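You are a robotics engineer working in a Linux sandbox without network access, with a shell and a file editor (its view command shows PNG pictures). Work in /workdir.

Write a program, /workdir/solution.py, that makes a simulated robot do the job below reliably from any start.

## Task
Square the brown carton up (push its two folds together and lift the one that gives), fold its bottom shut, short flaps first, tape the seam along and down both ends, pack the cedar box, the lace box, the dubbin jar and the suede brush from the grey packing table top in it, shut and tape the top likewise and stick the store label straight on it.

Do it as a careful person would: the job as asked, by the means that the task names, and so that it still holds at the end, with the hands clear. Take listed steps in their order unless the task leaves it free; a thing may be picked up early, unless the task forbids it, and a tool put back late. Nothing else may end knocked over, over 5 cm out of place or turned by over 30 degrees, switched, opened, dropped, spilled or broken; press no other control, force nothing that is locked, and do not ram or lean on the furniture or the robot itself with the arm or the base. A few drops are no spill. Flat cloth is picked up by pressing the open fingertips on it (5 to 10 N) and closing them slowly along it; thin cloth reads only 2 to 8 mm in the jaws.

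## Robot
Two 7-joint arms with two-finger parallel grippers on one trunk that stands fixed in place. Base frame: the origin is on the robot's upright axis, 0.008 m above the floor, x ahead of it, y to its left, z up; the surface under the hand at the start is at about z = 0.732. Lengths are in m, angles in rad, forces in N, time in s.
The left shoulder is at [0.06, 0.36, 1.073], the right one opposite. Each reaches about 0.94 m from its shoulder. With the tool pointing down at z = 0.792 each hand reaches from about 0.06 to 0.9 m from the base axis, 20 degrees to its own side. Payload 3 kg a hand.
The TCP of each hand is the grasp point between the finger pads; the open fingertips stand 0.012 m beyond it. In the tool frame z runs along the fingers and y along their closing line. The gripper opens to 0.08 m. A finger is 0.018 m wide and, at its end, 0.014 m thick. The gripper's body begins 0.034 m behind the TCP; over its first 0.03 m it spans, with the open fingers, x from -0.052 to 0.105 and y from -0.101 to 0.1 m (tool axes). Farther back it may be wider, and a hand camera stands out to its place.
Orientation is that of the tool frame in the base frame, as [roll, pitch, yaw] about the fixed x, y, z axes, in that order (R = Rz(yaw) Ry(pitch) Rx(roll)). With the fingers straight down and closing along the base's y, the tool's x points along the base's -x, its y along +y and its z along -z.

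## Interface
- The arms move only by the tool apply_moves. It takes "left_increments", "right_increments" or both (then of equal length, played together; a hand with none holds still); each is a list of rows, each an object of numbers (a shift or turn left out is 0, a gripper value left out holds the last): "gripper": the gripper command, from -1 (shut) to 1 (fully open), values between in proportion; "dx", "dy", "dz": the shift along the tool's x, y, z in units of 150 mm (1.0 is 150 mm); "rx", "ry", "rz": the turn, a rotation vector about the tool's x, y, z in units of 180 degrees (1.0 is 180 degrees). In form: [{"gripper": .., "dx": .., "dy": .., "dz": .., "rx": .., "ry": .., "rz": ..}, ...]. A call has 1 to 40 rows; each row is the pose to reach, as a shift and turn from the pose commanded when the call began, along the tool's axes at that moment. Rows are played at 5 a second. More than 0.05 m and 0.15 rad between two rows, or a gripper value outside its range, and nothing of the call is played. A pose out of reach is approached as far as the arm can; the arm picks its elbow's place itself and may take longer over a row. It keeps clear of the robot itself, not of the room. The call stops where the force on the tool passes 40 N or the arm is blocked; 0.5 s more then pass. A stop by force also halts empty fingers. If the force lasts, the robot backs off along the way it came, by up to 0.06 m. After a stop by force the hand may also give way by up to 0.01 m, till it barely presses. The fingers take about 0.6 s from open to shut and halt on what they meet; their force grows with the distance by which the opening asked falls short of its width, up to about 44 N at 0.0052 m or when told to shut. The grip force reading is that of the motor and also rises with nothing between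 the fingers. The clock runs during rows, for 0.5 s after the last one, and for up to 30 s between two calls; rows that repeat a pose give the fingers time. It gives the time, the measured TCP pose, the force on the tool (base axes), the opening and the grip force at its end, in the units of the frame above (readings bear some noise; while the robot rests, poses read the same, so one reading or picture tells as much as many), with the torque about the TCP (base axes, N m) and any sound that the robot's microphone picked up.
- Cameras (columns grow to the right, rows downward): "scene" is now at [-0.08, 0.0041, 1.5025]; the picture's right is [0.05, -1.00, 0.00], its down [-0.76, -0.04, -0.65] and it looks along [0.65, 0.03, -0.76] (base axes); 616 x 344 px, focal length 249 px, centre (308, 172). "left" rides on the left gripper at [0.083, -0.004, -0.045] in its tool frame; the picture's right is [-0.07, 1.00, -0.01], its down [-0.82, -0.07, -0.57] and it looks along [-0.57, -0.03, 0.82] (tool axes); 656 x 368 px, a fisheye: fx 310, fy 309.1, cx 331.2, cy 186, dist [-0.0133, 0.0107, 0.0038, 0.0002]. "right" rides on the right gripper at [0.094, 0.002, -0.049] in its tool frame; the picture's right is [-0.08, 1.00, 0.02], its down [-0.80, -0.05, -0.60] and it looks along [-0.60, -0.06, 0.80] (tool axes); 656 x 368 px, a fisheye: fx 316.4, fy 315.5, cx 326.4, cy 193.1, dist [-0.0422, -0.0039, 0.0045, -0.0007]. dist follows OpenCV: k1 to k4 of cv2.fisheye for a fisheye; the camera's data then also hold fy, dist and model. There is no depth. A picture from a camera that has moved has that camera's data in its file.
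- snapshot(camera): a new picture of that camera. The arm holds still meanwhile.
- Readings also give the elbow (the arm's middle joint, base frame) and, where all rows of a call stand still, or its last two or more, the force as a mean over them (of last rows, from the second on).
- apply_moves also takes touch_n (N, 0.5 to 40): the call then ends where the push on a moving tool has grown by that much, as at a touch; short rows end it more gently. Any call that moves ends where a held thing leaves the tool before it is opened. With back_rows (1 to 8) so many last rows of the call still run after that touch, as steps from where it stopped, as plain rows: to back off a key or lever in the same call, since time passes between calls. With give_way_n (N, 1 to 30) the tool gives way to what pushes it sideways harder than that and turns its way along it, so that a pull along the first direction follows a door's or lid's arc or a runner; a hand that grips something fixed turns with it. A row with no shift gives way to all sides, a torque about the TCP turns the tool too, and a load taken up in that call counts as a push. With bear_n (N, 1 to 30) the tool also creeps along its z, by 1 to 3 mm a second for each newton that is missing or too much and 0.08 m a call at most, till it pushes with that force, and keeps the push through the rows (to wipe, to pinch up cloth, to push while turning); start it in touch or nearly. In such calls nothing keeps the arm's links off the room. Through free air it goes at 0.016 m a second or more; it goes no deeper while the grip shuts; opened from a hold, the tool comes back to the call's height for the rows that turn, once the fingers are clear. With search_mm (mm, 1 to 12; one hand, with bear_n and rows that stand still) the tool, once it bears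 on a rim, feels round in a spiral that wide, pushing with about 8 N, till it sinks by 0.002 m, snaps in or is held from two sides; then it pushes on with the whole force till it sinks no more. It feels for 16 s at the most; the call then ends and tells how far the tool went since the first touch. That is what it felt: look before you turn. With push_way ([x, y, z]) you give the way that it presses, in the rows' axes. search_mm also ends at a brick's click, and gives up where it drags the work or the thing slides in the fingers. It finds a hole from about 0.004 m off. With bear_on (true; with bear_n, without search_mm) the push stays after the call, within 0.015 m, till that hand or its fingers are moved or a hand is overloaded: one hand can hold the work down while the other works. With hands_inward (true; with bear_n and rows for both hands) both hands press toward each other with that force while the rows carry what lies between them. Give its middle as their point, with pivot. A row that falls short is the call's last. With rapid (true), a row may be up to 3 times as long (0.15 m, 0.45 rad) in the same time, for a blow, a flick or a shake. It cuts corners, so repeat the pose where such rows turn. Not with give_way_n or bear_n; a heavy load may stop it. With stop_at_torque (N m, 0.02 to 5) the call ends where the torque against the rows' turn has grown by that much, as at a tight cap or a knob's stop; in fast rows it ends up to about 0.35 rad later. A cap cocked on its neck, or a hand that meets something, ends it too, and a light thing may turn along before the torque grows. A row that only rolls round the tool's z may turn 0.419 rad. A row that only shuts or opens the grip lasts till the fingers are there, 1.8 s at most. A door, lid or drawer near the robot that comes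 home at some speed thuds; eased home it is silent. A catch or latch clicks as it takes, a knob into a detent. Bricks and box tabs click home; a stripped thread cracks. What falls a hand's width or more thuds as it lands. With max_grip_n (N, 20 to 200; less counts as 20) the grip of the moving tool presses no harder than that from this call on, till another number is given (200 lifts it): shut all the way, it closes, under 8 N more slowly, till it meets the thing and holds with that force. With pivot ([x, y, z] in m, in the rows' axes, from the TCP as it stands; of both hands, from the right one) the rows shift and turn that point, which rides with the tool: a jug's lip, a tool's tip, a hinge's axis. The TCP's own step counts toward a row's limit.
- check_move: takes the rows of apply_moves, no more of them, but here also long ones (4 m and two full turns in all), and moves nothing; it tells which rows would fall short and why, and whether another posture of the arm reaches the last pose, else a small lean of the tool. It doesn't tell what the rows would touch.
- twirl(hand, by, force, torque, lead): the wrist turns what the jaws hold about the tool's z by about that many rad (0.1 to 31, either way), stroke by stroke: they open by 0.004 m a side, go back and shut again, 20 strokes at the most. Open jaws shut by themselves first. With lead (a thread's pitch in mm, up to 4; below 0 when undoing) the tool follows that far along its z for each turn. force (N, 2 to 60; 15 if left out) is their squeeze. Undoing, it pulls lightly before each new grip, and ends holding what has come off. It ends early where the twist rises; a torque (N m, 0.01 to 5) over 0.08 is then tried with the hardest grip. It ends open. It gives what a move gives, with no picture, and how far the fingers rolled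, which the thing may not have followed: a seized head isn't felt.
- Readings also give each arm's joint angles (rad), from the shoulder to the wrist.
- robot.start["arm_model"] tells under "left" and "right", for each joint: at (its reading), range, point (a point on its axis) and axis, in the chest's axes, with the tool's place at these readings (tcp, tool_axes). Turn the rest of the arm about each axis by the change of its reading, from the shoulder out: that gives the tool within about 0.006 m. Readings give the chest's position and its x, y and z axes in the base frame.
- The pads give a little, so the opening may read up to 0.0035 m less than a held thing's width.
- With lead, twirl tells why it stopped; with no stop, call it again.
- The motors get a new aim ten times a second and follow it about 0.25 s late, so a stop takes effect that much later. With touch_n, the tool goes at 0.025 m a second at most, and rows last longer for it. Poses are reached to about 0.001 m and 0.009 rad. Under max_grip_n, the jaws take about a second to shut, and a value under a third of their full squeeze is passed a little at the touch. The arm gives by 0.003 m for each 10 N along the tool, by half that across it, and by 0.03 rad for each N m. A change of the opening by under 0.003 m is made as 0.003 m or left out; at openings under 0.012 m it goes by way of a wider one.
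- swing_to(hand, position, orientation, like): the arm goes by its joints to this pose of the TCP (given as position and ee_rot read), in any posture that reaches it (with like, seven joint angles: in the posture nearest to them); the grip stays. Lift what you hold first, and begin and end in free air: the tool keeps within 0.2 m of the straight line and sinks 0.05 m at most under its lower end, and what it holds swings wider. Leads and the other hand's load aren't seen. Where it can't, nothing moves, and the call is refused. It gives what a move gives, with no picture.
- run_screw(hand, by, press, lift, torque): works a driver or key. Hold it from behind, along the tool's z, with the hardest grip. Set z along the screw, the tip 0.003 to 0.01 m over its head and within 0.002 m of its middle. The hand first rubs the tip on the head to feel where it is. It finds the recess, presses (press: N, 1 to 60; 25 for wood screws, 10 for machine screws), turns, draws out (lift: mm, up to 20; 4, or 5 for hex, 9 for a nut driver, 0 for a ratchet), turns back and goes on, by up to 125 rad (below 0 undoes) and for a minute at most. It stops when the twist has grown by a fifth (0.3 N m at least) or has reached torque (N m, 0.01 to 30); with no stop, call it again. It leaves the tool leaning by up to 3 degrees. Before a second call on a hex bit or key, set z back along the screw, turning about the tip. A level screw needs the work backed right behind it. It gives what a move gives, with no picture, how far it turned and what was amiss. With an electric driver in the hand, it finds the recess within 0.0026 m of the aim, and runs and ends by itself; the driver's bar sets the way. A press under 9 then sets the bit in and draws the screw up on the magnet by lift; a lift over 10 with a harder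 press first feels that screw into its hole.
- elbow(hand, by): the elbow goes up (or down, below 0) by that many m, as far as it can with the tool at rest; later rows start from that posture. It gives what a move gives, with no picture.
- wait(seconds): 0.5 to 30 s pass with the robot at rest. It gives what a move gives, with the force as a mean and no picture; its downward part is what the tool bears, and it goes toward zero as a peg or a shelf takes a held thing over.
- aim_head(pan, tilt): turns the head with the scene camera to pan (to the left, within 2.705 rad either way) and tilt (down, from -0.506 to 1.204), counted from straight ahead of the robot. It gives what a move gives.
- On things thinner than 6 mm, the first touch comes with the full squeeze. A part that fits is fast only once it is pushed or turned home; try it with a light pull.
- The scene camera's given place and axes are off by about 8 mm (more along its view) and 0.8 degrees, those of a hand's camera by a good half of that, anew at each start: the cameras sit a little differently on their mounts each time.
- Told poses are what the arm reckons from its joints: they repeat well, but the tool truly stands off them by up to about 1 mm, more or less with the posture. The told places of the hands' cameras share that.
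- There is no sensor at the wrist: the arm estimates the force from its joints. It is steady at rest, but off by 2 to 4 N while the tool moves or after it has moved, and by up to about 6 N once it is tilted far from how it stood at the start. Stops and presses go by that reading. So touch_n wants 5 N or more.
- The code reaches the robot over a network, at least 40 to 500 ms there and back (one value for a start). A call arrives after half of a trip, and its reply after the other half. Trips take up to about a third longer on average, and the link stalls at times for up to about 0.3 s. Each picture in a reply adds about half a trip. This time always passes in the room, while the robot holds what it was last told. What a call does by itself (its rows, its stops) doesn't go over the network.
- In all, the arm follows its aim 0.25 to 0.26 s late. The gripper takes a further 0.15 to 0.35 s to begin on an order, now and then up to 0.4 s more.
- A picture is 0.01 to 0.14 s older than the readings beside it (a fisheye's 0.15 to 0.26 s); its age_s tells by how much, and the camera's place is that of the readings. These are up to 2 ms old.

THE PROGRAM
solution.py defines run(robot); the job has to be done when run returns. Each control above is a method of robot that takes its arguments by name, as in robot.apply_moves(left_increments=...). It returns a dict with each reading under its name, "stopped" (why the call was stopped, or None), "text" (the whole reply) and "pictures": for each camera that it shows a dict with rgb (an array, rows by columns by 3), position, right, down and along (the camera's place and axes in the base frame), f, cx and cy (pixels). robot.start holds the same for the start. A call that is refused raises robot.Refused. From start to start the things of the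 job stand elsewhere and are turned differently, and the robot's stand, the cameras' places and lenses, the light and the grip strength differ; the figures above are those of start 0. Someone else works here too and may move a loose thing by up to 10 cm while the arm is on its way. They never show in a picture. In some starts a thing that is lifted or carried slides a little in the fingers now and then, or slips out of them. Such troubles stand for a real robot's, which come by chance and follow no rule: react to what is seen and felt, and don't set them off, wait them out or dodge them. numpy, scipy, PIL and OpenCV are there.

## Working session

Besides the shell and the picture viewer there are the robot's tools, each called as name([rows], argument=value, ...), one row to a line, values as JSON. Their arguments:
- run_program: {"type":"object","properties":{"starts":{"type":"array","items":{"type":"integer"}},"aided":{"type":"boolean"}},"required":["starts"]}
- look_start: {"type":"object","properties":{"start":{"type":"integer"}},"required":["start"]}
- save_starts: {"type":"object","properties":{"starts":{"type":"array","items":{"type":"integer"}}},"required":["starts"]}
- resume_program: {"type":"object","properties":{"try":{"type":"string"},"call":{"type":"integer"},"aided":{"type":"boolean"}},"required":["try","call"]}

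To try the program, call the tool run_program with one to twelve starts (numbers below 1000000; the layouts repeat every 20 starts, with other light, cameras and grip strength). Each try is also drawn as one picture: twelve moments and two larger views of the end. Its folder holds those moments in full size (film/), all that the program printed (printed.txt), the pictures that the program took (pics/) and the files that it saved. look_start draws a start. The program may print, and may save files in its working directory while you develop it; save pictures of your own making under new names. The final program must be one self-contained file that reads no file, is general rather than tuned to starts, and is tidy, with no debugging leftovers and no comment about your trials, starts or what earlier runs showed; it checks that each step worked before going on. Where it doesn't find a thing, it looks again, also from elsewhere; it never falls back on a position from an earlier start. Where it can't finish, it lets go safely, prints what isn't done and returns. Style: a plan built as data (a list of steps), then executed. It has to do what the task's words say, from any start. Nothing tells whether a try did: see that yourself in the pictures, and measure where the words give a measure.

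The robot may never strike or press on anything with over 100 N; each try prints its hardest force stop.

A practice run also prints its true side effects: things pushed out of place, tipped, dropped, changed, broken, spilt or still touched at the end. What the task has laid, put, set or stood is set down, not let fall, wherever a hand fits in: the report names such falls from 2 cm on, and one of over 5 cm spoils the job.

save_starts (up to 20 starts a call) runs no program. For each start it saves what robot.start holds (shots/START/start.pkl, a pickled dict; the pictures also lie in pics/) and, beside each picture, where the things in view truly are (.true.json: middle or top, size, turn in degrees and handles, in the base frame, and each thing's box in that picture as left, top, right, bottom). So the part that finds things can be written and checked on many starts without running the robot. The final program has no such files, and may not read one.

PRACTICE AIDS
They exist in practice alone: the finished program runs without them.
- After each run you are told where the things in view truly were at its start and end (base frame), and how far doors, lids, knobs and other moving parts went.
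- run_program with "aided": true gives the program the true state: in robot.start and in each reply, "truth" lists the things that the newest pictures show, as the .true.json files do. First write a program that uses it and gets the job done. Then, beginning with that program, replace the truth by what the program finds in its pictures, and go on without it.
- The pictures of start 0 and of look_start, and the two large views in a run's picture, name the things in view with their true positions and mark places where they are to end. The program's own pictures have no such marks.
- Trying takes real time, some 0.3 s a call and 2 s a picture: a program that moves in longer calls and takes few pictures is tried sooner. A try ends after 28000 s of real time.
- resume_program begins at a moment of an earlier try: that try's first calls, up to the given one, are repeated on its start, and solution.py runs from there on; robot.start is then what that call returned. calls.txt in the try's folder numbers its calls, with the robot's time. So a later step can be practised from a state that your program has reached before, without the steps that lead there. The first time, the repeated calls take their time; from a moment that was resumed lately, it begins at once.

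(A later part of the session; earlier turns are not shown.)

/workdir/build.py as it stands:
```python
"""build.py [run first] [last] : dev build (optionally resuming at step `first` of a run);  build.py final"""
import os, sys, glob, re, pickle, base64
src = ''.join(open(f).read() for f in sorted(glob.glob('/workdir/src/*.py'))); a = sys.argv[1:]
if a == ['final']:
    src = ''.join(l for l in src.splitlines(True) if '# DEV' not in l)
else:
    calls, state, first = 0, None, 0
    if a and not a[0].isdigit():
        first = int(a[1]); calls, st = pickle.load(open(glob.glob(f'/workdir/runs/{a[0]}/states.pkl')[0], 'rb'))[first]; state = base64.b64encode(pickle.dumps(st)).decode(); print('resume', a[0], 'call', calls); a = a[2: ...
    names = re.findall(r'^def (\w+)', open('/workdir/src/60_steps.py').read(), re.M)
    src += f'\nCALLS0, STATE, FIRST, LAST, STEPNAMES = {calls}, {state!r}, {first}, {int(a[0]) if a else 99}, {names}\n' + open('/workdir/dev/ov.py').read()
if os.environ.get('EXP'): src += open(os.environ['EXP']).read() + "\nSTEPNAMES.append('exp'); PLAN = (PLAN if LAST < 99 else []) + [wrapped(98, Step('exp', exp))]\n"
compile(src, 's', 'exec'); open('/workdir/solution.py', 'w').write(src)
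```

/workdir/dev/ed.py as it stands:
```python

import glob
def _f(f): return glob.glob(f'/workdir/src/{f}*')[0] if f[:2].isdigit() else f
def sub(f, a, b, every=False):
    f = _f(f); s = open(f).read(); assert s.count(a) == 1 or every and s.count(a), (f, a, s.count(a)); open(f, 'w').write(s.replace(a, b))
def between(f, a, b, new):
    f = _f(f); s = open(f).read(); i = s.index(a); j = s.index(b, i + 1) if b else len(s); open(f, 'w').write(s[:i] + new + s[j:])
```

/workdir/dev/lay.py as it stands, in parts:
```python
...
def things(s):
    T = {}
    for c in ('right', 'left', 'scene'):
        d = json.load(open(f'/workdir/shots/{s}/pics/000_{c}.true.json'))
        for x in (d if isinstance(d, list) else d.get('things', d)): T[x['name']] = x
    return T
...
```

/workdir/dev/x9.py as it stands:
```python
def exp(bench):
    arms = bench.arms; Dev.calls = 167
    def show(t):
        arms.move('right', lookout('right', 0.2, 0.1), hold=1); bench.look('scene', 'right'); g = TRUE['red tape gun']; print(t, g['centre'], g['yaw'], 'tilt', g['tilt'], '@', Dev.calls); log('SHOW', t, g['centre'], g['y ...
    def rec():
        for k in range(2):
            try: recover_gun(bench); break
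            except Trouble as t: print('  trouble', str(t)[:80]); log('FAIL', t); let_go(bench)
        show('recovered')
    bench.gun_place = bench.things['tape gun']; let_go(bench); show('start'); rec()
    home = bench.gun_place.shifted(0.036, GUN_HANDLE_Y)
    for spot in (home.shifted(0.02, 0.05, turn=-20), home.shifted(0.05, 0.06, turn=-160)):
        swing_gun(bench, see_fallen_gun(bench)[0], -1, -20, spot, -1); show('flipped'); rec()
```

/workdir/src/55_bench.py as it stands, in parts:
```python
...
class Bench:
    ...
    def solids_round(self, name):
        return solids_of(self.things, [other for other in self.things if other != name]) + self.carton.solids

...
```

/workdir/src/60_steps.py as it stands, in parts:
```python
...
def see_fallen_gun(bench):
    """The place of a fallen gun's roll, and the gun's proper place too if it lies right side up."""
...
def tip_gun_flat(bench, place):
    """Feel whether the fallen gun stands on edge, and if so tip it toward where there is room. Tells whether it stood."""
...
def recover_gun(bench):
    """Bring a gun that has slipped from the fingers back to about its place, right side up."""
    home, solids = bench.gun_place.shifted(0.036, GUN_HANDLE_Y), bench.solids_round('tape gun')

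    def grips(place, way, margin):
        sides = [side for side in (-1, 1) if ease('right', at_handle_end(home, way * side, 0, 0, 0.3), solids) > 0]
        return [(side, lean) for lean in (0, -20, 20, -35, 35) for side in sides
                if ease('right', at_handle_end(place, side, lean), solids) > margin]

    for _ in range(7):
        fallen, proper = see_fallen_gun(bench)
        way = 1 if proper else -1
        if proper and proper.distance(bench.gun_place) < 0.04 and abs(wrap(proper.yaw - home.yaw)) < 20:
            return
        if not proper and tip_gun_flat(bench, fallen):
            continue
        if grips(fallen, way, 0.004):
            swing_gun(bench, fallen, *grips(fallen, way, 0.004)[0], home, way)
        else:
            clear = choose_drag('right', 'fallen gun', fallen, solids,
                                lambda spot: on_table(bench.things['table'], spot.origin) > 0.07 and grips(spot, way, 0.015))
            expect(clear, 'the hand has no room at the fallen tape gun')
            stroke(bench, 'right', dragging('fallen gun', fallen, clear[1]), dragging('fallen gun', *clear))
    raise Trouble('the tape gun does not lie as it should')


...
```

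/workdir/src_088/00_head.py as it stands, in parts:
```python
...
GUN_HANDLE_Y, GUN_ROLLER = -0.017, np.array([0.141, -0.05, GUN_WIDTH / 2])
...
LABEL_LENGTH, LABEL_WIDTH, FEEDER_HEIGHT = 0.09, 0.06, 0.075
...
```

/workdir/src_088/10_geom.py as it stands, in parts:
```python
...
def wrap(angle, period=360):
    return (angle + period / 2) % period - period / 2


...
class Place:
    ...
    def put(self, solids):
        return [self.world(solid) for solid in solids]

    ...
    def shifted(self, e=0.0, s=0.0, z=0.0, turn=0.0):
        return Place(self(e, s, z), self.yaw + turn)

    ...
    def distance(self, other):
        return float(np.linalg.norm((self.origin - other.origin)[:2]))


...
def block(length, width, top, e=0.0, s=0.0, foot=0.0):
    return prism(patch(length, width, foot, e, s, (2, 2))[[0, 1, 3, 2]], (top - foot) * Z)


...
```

```bash
cd /workdir && cat src/45_shapes.py src/50_layout.py
```

```text
# ---------------------------------------------------------------- what things look like

def fingers(width, margin=0.0):
    """The two fingers in the tool frame."""
    inner, half = width / 2 - margin, 0.0095 + margin
    section = [(inner, TIP + margin), (inner + 0.014 + 2 * margin, TIP + margin), (inner + 0.024 + 2 * margin, -0.036), (inner, -0.036)]
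    return [prism([(-half, side * y, z) for y, z in section], (2 * half, 0, 0)) for side in (1, -1)]


@functools.lru_cache(None)
def hand_points(width):
    """Points that outline a hand in the tool frame: fingers, palm, plug, camera and wrist."""
    return wireframe(fingers(width) + [block(0.042, 0.204, -0.06, foot=-0.035), block(0.06, 0.204, -0.105, foot=-0.06),
                                       block(0.024, 0.03, -0.09, -0.04, foot=-0.045),
                                       block(0.04, 0.034, -0.09, 0.099, foot=-0.052), drum(0.05, -0.27, foot=-0.105)])


def carton_panels(angle, lower, upper):
    """Walls and flaps about the carton's middle, with the long walls along x and the creases between them along z.

    angle is that between the walls. lower and upper tell how far the flaps are folded in, in the order -y, +x, +y, -x.
    """
    slant = SHORT / 2 * np.array([cos(angle), sin(angle), 0])
    corners = [-LONG / 2 * X - slant, LONG / 2 * X - slant, LONG / 2 * X + slant, -LONG / 2 * X + slant]
    panels = []
    for k, (start, end) in enumerate(zip(corners, corners[1:] + corners[:1])):
        along = unit(end - start)
        out = np.array([along[1], -along[0], 0])
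        crease, slot = WALL / 2 - BOARD * (k % 2), (0.001, 0.004)[k % 2] * along
        panels.append(prism([start - crease * Z, end - crease * Z, end + crease * Z, start + crease * Z], BOARD * out))
        for up, fold in ((-Z, lower[k]), (Z, upper[k])):
            a, b = start + slot + crease * up, end - slot + crease * up
            reach = (FLAP - 0.001) * (cos(fold) * up - sin(fold) * out)
            panels.append(prism([a, b, b + reach, a + reach], BOARD * (cos(fold) * out + sin(fold) * up)))
    return panels


class Carton(namedtuple('Carton', 'place stance angle flaps', defaults=[90, OPEN])):
    """The carton: 'lying' on a long wall, 'on flaps' with its bottom up, 'on end' or 'upright', and its upper flaps."""

    @property
    def rim(self):
        return self.place.shifted(z=RIM_UPRIGHT if self.stance == 'upright' else RIM_ON_FLAPS)

    @property
    def face(self):
        return self.rim.shifted(z=BOARD)

    @property
    def solids(self):
        panels = np.array(carton_panels(self.angle, SHUT if self.stance == 'upright' else OPEN, self.flaps))
        if self.stance == 'lying':
            return self.place.put(panels[..., [0, 2, 1]] + (BOARD + SHORT / 2 * sin(self.angle)) * Z)
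        if self.stance == 'on end':
            return self.place.put(panels[..., [2, 1, 0]] + [(FLAP - BOARD) / 2, 0, LONG / 2 + BOARD])
        return self.rim.put(panels - WALL / 2 * Z)


def box_kind(tint, length, width, height):
    return Kind([(tint, 1, border(length - 0.005, width - 0.005, height)),
                 (tint, -0.5, patch(length - 0.03, width - 0.03, height)),
                 (tint, -1, border(length + 0.05, width + 0.05, height))],
                0.005, 180, 0.12, [block(length, width, height)], tint)


def store_box_kind(tint):
    return Kind([(tint, 1, patch(0.21, 0.28, 0.138)), (tint, -1, patch(0.15, 0.37, 0.138, count=(5, 2))),
                 (tint, 1, patch(0, 0.28, 0.012, e=-0.115, count=(1, 8))),
                 (tint, -1, patch(0, 0.28, 0, e=-0.135, count=(1, 8)))],
                0.012, 50, 0.6, [block(0.24, 0.31, 0.14)])


def leaflet_marks(up, weight, *lefts):
    return 'tan', weight, lattice(up * cos(63), lefts, up * sin(63))[0]


# How a thing is found and what room it takes: its marks, the grain and the turns of the search for them, the least
# score that counts, its solids, and the tint and the solids (if others) whose outline tells its place exactly.
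Kind = namedtuple('Kind', 'marks cell sweep least solids tint outline', defaults=[None, None])
KINDS = {
    'table': Kind(
        [('grey', 1, patch(0, TABLE_WIDTH - 0.04, 0, e=0.02, count=(1, 30))),
         ('grey', -1, patch(0, TABLE_WIDTH - 0.04, 0, e=-0.035, count=(1, 30))),
         ('grey', 0.5, patch(0.3, TABLE_WIDTH - 0.04, 0, e=0.17, count=(8, 2))),
         ('grey', -0.5, patch(0.3, TABLE_WIDTH + 0.04, 0, e=0.17, count=(8, 2)))],
        0.016, 70, 0.3, []),
    'blue store box': store_box_kind('blue'),
    'green store box': store_box_kind('green'),
    'leaflet': Kind(
        [leaflet_marks(0.05, 1, 0.125, 0.1, 0.075, -0.065, -0.1, -0.135), leaflet_marks(0.05, -1, 0.18, 0.02, -0.02, -0.18),
         leaflet_marks(0.0, -0.5, 0.1, 0, -0.1), leaflet_marks(0.095, -0.5, 0.15, 0.05, -0.12, -0.15),
         leaflet_marks(0.135, 1, 0.15, 0.05, -0.05), leaflet_marks(0.225, 0.5, 0.15, 0.05, -0.05, -0.15)],
        0.012, 70, 0.8, [prism([(0, -0.21, 0), (0.195, -0.21, 0), (0.136, -0.21, 0.268)], 0.42 * Y)], 'white'),
    'flat carton': Kind(
        [('tan', 1, patch(0.33, 0.21, FLAT_THICKNESS, count=(7, 5))),
         ('tan', -1, border(0.41, 0.29, FLAT_THICKNESS, count=(10, 8)))],
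        0.015, 180, 0.5, Carton(ORIGIN, 'lying', FLAT_ANGLE).solids, 'tan'),
    'tape gun': Kind(
        [('scarlet', 1, ring(0.025, 0.056, 0.036, 0.009)), ('orange', 1, ring(0.046, 0.056, 0.036, 0.009)),
         ('scarlet', 1, patch(0.11, 0.008, 0.044, -0.09, -0.017, (8, 2)))],
        0.008, 360, 1.9,
        [drum(0.055, GUN_WIDTH, 0.036, 0.009), block(0.135, 0.022, 0.044, -0.087, GUN_HANDLE_Y),
         block(0.085, 0.038, 0.055, 0.108, -0.041)],
        'scarlet', [drum(0.037, 0.056, 0.036, 0.009, 0.055), block(0.13, 0.022, 0.044, -0.088, -0.017, 0.014)]),
    'fallen gun': Kind(      # whichever side is up; its origin lies at the roll, in line with the handle
        [('scarlet', 1, patch(0.075, 0.008, 0.035, -0.145, count=(8, 2))), ('scarlet', -1, patch(0.08, 0.08, 0.035, -0.15, count=(8, 2))),
         ('scarlet', -0.5, patch(0.015, 0.008, 0.035, -0.207, count=(3, 2))), ('orange', 1, patch(0.06, 0.14, 0.055, count=(3, 11)))],
        0.008, 360, 0.8, [drum(0.065, GUN_WIDTH), block(0.3, 0.025, 0.044, -0.039)],
        'scarlet', [block(0.1, 0.025, 0.04, -0.139, foot=0.012)]),
    'gun on edge': Kind(
        [('orange', 1, patch(0.08, 0.03, 0.09, count=(7, 3))), ('orange', -1, patch(0.07, 0.11, 0.07, count=(5, 2))),
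         ('scarlet', 1, patch(0.035, 0.012, 0.06, -0.115, count=(4, 2)))],
        0.008, 360, 1.3, [prism(ring(0.055, -0.025, s=0.056)[:, [0, 2, 1]], 0.05 * Y)], 'tan'),
    'label': Kind(
        [('dark', 1, patch(0.02, 0.09, FEEDER_HEIGHT, e=-0.068)), ('dark', 1, patch(0.07, 0.088, FEEDER_HEIGHT, -0.04, 0, (5, 2))),
         ('grey', 1, patch(0.05, 0.045, FEEDER_HEIGHT, e=0.012)), ('green', 0.5, patch(0.004, 0.045, FEEDER_HEIGHT, -0.033, 0, (2, 6)))],
        0.007, 360, 1.2, [block(0.115, 0.12, FEEDER_HEIGHT, e=-0.04)],
        'white', [block(LABEL_LENGTH, LABEL_WIDTH, FEEDER_HEIGHT, foot=FEEDER_HEIGHT - 0.0005)]),
    'cedar box': box_kind('red', *GOODS['cedar box'].size),
    'lace box': box_kind('blue', *GOODS['lace box'].size),
    'dubbin jar': Kind(
        [('green', 1, ring(0.021, 0.044)), ('green', -1, ring(0.055, 0.044))],
        0.005, 1, 0.25, [drum(0.026, 0.044)], 'green'),
    'suede brush': Kind(
        [('wood', 1, patch(0.09, 0.022, 0.032, count=(8, 3))), ('wood', -1, border(0.145, 0.08, 0.032))],
        0.005, 180, 0.35, [block(*GOODS['suede brush'].size)], 'tan', [block(0.108, 0.035, 0.03, foot=0.014)]),
}


def relocated(views, carton):
    """The carton at the place near its last one where the views show most of it."""
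    corners = corners_of(carton._replace(place=ORIGIN).solids)
    points = np.unique((corners + 0.015 * unit(corners.mean(0) - corners)).round(2), axis=0)
    marks = [('tan', 1, point[None]) for point in points]
    return carton._replace(place=search(views, marks, carton.place, (0.15, 0.15), range(-50, 51, 5), 0.01)[0])


def fit_carton(views, guess):
    """The carton that is like the guess and lies best on the edges in the views."""
    def carton_of(values):
        return Carton(Place([*values[:2], guess.place.origin[2]], values[2]), guess.stance, values[3], values[4:])

    flap_doubts = [1 if flap > 85 or guess.stance == 'lying' else 10 for flap in guess.flaps]
    fit = fit_outline(views, lambda values: carton_of(values).solids, [*guess.place.values[[0, 1, 3]], guess.angle, *guess.flaps],
                      [0.02, 0.02, 8, 2 if guess.angle > 84 else 8, *flap_doubts], 'tan')
    return fit._replace(values=carton_of(fit.values))


def fit_thing(kind, views, guess):
    """The place near a guess at which a thing of that kind lies best on the edges in the views."""
    fit = fit_outline(views, lambda v: Place(v[:3], v[3]).put(kind.outline or kind.solids), guess.values,
                      [0.02, 0.02, 0.0002, 8], kind.tint, spans=(2 * kind.cell, kind.cell, 0.003, 0.002))
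    return fit._replace(values=Place(fit.values[:3], fit.values[3]))


def find(name, views, around, reach, allowed=lambda points: True):
    """Where the views show that thing within reach (e, s) of a place, or None."""
    kind, false_leads = KINDS[name], []
    step = np.degrees(2 * kind.cell / max(np.linalg.norm(points[:, :2], axis=1).max() for _, _, points in kind.marks))

    def open_to_search(points):
        return allowed(points) & np.all([np.linalg.norm(points - lead, axis=-1) > 0.04 for lead in false_leads], axis=0)

    for _ in range(4):
        lead, _ = search(views, kind.marks, around, reach, np.arange(-kind.sweep / 2, kind.sweep / 2, step), kind.cell, open_to_search)
        place, score = search(views, kind.marks, lead, [3 * kind.cell] * 2, np.linspace(-step, step, 9), kind.cell / 2)
        place.info = (score, 0)  # DEV
        if score < kind.least:
            break
        if not kind.tint:
            return place
        fit = max((fit_thing(kind, views, guess) for guess in (place, around)
                   if guess.distance(place) < 0.05 and abs(wrap(guess.yaw - place.yaw)) < 20), key=lambda fit: fit.agreement)
        if fit.agreement > 0.33:
            fit.values.info = (score, fit.agreement)  # DEV
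            return fit.values
        false_leads.append(lead.origin)
    return None


# ---------------------------------------------------------------- making room

SHOULDER = {hand: np.array([0.06, 0.36 * SIDE[hand], 1.073]) for hand in HANDS}
ARM_FOLDED, ARM_STRETCHED = 0.22, 0.712      # from the shoulder to the wrist
CROSSWISE = -90                               # turn of the lying and of the newly stood carton from the work place


def slack(hand, points, directions):
    """How much an arm has to spare, folding or stretching, with its TCP at the points and its fingers along the directions."""
    arm = points - 0.207 * directions - SHOULDER[hand]
    axial = (arm * directions).sum(-1)
    length = np.hypot(axial, np.sqrt((arm ** 2).sum(-1) - axial ** 2) - 0.088)
    return np.min(np.minimum(length - ARM_FOLDED, ARM_STRETCHED - length))


def within_reach(hand, pose):
    """A pose in free air, shifted toward the shoulder or away from it as far as the arm needs."""
    inward = unit((SHOULDER[hand] - pose.p) * [1, 1, 0])
    shifts = sorted(np.arange(-0.3, 0.3, 0.005), key=abs)
    return max((pose.moved(shift * inward) for shift in shifts), key=lambda pose: min(slack(hand, pose.p, pose.R[:, 2]), 0.01))


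def slack_at(place, poses):
    """The least slack of {hand: poses} that are given about the origin and carried out at that place."""
    return min(slack(hand, place.world([pose.p for pose in path]), np.array([pose.R[:, 2] for pose in path]) @ place.axes)
               for hand, path in poses.items())


def ease(hand, pose, solids):
    """The least margin that a pose leaves: to the solids, to the arm's reach and to the stops of the wrist."""
    twist = np.degrees(tip_and_twist(hand, pose.R)[2])
    from_middle = abs(twist - heading(pose.p - SHOULDER[hand]) - 180 + 45 * SIDE[hand])
    from_stop = min(160 - from_middle, abs(wrap(twist - WRIST_STOP[hand])))
    return min(clearance(pose.world(hand_points(pose.width)), solids), slack(hand, pose.p, pose.R[:, 2]), from_stop / 1000)


def underside(*clouds):
    """Of many points, the lowest over each small square of the table."""
    points = np.vstack(clouds)
    points = points[np.argsort(points[:, 2])]
    return points[np.unique(np.rint(points[:, :2] / 0.015), axis=0, return_index=True)[1]]


def swept(poses):
    return [pose.world(hand_points(pose.width or 0)) for path in poses.values() for pose in path]


def on_table(table, points):
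    """How far points lie inside the table's front and side edges."""
    local = table.local(points)
    return np.minimum(local[..., 0], TABLE_WIDTH / 2 - np.abs(local[..., 1]))


def lack(margin, wanted):
    return (np.maximum(wanted - np.asarray(margin), 0) / 0.01) ** 2


def lying_place(work):
    """Where the squared carton is laid down, far enough out for the right hand to get in front of it."""
    return work.shifted(0.02, turn=CROSSWISE)


def squaring_needs():
    """The poses that squaring up takes, and the room, about the flat carton."""
    pairs = [prising(ORIGIN, 2, -0.02), prising(ORIGIN, 2, 0.012), prising(ORIGIN, 45, 0),
             *(overbending(ORIGIN, *stage) for stage in OVERBENDING[::2])]
    poses = dict(zip(HANDS, zip(*pairs)))
    return poses, underside(patch(FLAT_LENGTH, TUBE_LENGTH, 0, count=(13, 9)), *swept(poses))


@functools.lru_cache(None)
def working_needs():
    """The poses that all later steps take, and the room, about the work place."""
    rim, tube = ORIGIN.shifted(z=RIM_UPRIGHT), lying_place(ORIGIN)
    pairs = [clamping(ORIGIN, angle, below, squeeze, 0) for below, angles in ((0.025, range(0, 91, 15)), (0.088, range(90, 181, 15)))
             for angle in angles for squeeze in (0, -0.015)]
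    pairs += [overbending(tube.shifted(0.035), *EASING[-1]), overbending(tube.shifted(0.015), *EASING[-1]), spreading(rim, 105)]
    pairs += [tuple(on_long_flap(rim, hand, -80) for hand in HANDS)]
    pairs += [on_top_short_flaps(rim, angle, 0.02) for angle in (0, 119)]
    guns = [taping(ORIGIN.shifted(z=height + BOARD), *stage) for height in (RIM_ON_FLAPS, RIM_UPRIGHT)
            for stage in ((0.14, -0.055, 88), (0.14, 0.03, 88), (0.1, 0.155, 88), (-0.135, 0.012, 40), (-0.138, -0.05, 18))]
    left, right = zip(*pairs)
    poses = {'left': left, 'right': [*right, *guns, upending(tube, 0.14, 0, 0), upending(tube, 0.14, 90, 0.02)]}
    gun = wireframe(KINDS['tape gun'].solids)
    cartons = [wireframe(Carton(tube, 'lying', 66).solids), wireframe(Carton(ORIGIN, 'upright', 90, (-105, 0, -105, 0)).solids),
               *(ring(radius, 0, count=32) for radius in np.arange(0.01, 0.17, 0.03))]
    return poses, underside(*swept(poses), *(gun_in_hand(pose, GUN_SEAT, gun) for pose in guns), *cartons)


def sliding_path(start, goal, count=7):
    """The flat carton on its way; it gets clear of its neighbours before most of the turn."""
    return [start.toward(goal, min(1.5 * share, 1), share ** 1.5) for share in np.linspace(0, 1, count)]


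def sliding_hold(path):
    """Where on the flat carton (e, s, turn) the fingertips can best follow it along that path."""
    middle = path[0].toward(path[-1], 0.5)
    turn = heading(middle.origin) / 2 - middle.yaw

    def merit(hold):
        tips = np.abs([pose.p[:2] for pose in sliding(ORIGIN, hold, 0)])
        on_sheet = np.min([FLAT_LENGTH / 2 - 0.022, TUBE_LENGTH / 2 - 0.022] - tips)
        reach = min(slack(hand, pose.p, -Z) for place in path for hand, pose in zip(HANDS, sliding(place, hold, 0.05)))
        return 10 * min(on_sheet, 0) + min(reach, 0.03) - 0.05 * np.hypot(*hold[:2])

    return max(itertools.product(np.arange(-0.1, 0.11, 0.02), np.arange(-0.1, 0.11, 0.02), [turn]), key=merit)


def solids_of(things, names):
    return [solid for name in names for solid in things[name].put(KINDS[name].solids)]


def in_the_way(things, name, room):
    return clearance(room, solids_of(things, [name])) < 0.015


def cheapest(places, first_costs, further_cost):
    """The place of the least whole cost; the further cost is worked out only where it can matter."""
    best, least = None, np.inf
    for k in np.argsort(first_costs)[:600]:
        if first_costs[k] >= least:
            break
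        cost = first_costs[k] + further_cost(places[k])
        if cost < least:
            best, least = places[k], cost
    return best


def choose_work_place(things):
    table, (poses, room) = things['table'], working_needs()
    fixtures = solids_of(things, FIXTURES)
    places = [Place((x, y, table.origin[2]), yaw)
              for x in np.arange(0.49, 0.63, 0.01) for y in np.arange(0.02, 0.3, 0.01) for yaw in np.arange(0, max(7, 80 * y - 3), 3)]
    wrists = np.array([pose.p - 0.207 * pose.R[:, 2] for pose in poses['right']])
    costs = [lack(slack_at(place, poses), 0.025) + lack(on_table(table, place.world(patch(LONG, SHORT, 0))).min(), 0.02)
             + lack(np.linalg.norm((place.world(wrists) - SHOULDER['left'])[:, :2], axis=1).min(), 0.25)
             + 8 * np.linalg.norm(place.origin[:2] - (0.55, 0.08)) + 0.05 * abs(place.yaw - 4) for place in places]
    at_gun = np.vstack([rearing_gun(things['tape gun'].shifted(e), share).world(hand_points(0.05))
                        for e, share in ((-0.017, 0), (0, 0), (0, 0.25), (0, 0.5), (0, 1))])
    held_shut = [block(LONG + 0.01, SHORT + 0.01, 0.4), block(0.15, 0.21, 0.4, -0.11)]
    return cheapest(places, costs, lambda place: lack(clearance(place.world(room), fixtures), 0.03)
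                    + lack(clearance(at_gun, place.put(held_shut)), 0.025)
                    + 0.3 * sum(in_the_way(things, name, place.world(room)) for name in GOODS))


def choose_squaring_place(things, flat, work):
    table, (poses, room) = things['table'], squaring_needs()
    fixtures, sheet = solids_of(things, FIXTURES), border(FLAT_LENGTH, TUBE_LENGTH, 0.01, (14, 8))
    gap = min(clearance(flat.world(sheet), fixtures), 0.01)
    staying = [name for name in GOODS if not in_the_way(things, name, work.world(working_needs()[1]))]
    places = [flat] + [Place(work(e, s), yaw) for e in np.arange(-0.1, 0.11, 0.02) for s in np.arange(-0.1, 0.15, 0.01)
                       for yaw in range(-120, -59, 10)]
    costs = [lack(slack_at(place, poses), 0.03) + lack(on_table(table, place.world(patch(0.4, WALL, 0))).min(), 0.025)
             + 3 * place.distance(work) + (wrap(place.yaw + 85) / 40) ** 4 + 0.4 * (place is not flat)
             + place.distance(flat) + abs(wrap(place.yaw - flat.yaw)) / 200 for place in places]

    def further_cost(place):
        way = np.vstack([step.world(sheet) for step in sliding_path(flat, place)])
        return (lack(clearance(place.world(room), fixtures), 0.022) + lack(clearance(way, fixtures), gap)
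                + 0.3 * sum(in_the_way(things, name, np.vstack([way, place.world(room)])) for name in staying))

    return cheapest(places, costs, further_cost)


def room_needed(flat, squaring, work):
    sheet = patch(FLAT_LENGTH, TUBE_LENGTH, 0, count=(13, 9))
    return underside(work.world(working_needs()[1]), squaring.world(squaring_needs()[1]),
                     *(step.world(sheet) for step in sliding_path(flat, squaring)))


def grip_turns(name):
    return range(0, 360, 30 if name == 'dubbin jar' else 180)


def easiest_grip(name, place, solids):
    """The turn of the hand that takes a thing best for packing, and the margin that it leaves."""
    margins = {turn: ease('left', gripping(name, place, turn), solids) for turn in grip_turns(name)}
    turn = max(margins, key=lambda turn: min(margins[turn], 0.02) - abs(wrap(place.yaw + turn - 90)) / 1e5)
    return turn, margins[turn]


def round_open_carton(things, name, work):
    """What stands on the table when a thing's turn to be packed has come."""
    order = list(GOODS)
    return solids_of(things, [*FIXTURES, *order[order.index(name) + 1:]]) + work.put([block(LONG + 0.03, SHORT + 0.15, RIM_UPRIGHT + FLAP)])


def can_stay(things, name, room, work):
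    return not in_the_way(things, name, room) and easiest_grip(name, things[name], round_open_carton(things, name, work))[1] > 0.007


def possible_grips(name, place, solids, margin):
    """The turns and leans with which the hand can take a thing, leaving that margin."""
    return [(turn, lean) for lean in (8, 0, 20, -15, 32, -30) for turn in grip_turns(name)
            if ease('left', gripping(name, place, turn, lean), solids) > margin]


def choose_parking(things, name, solids, room, work, margin):
    """The nearest spot out of the way from which a thing can be packed, with the turn and lean of a grip to get it there."""
    table, place, shape = things['table'], things[name], wireframe(KINDS[name].solids)
    later, grips = round_open_carton(things, name, work), possible_grips(name, place, solids, margin)[:8]
    spots = [table.shifted(e, s, turn=turn) for e in np.arange(0.05, 0.5, 0.02) for s in np.arange(-0.1, 0.56, 0.02)
             for turn in range(0, 360, 30)]
    low = cKDTree(room[room[:, 2] < table.origin[2] + GOODS[name].size[2] + 0.007, :2])
    spots.sort(key=lambda spot: (work.local(spot.origin)[1] < 0, spot.distance(place) + abs(wrap(spot.yaw - place.yaw)) / 2000))
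    for spot in spots if grips else ():
        points = spot.world(shape)
        if (on_table(table, points).min() > 0.015 + margin and low.query(points[:, :2])[0].min() > 0.025
                and clearance(points, solids) > 0.012 + 2 * margin and easiest_grip(name, spot, later)[1] > 0.016):
            for grip in grips:
                if ease('left', gripping(name, spot, *grip), solids) > margin:
                    return spot, grip
    return None


def dragging_turn(hand, name, place, solids):
    return max(range(0, 360, 10), key=lambda turn: ease(hand, dragging(name, place, turn), solids))


def choose_drag(hand, name, place, solids, will_do):
    """The nearest spot that will do to which a thing can be dragged, and the turn of the hand that drags it."""
    shape, turn = wireframe(KINDS[name].solids), dragging_turn(hand, name, place, solids)
    gap = min(clearance(place.world(shape), solids), 0.008)
    for length, way in itertools.product(np.arange(0.02, 0.25, 0.01), range(0, 360, 15)):
        path = [place.shifted(far * cos(way), far * sin(way)) for far in np.linspace(length, 0, 5)]
        if (all(clearance(spot.world(shape), solids) >= gap for spot in path) and will_do(path[0])
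                and all(ease(hand, dragging(name, spot, turn), solids) > 0 for spot in path)):
            return path[0], turn
    return None
```

```bash
cd /workdir && python3 - <<'E'
exec(open('dev/ed.py').read())
sub('60', """        fallen, proper = see_fallen_gun(bench)
        way = 1 if proper else -1
        if proper and proper.distance(bench.gun_place) < 0.04 and abs(wrap(proper.yaw - home.yaw)) < 20:
            return
        if not proper and tip_gun_flat(bench, fallen):
            continue
""", """        fallen, proper = see_fallen_gun(bench)
        if not proper:
            if tip_gun_flat(bench, fallen):
                continue
            fallen, proper = see_fallen_gun(bench)
        if proper and proper.distance(bench.gun_place) < 0.04 and abs(wrap(proper.yaw - home.yaw)) < 20:
            return
        way = 1 if proper else -1
""")
sub('60', """    home, solids = bench.gun_place.shifted(0.036, GUN_HANDLE_Y), bench.solids_round('tape gun')

    def grips(place, way""", """    home = bench.gun_place.shifted(0.036, GUN_HANDLE_Y)
    solids = bench.solids_round('tape gun') + bench.things['label'].put([block(LABEL_LENGTH, LABEL_WIDTH, FEEDER_HEIGHT)])

    def grips(place, way""")
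E
python3 build.py
```

```text
(no output)
```

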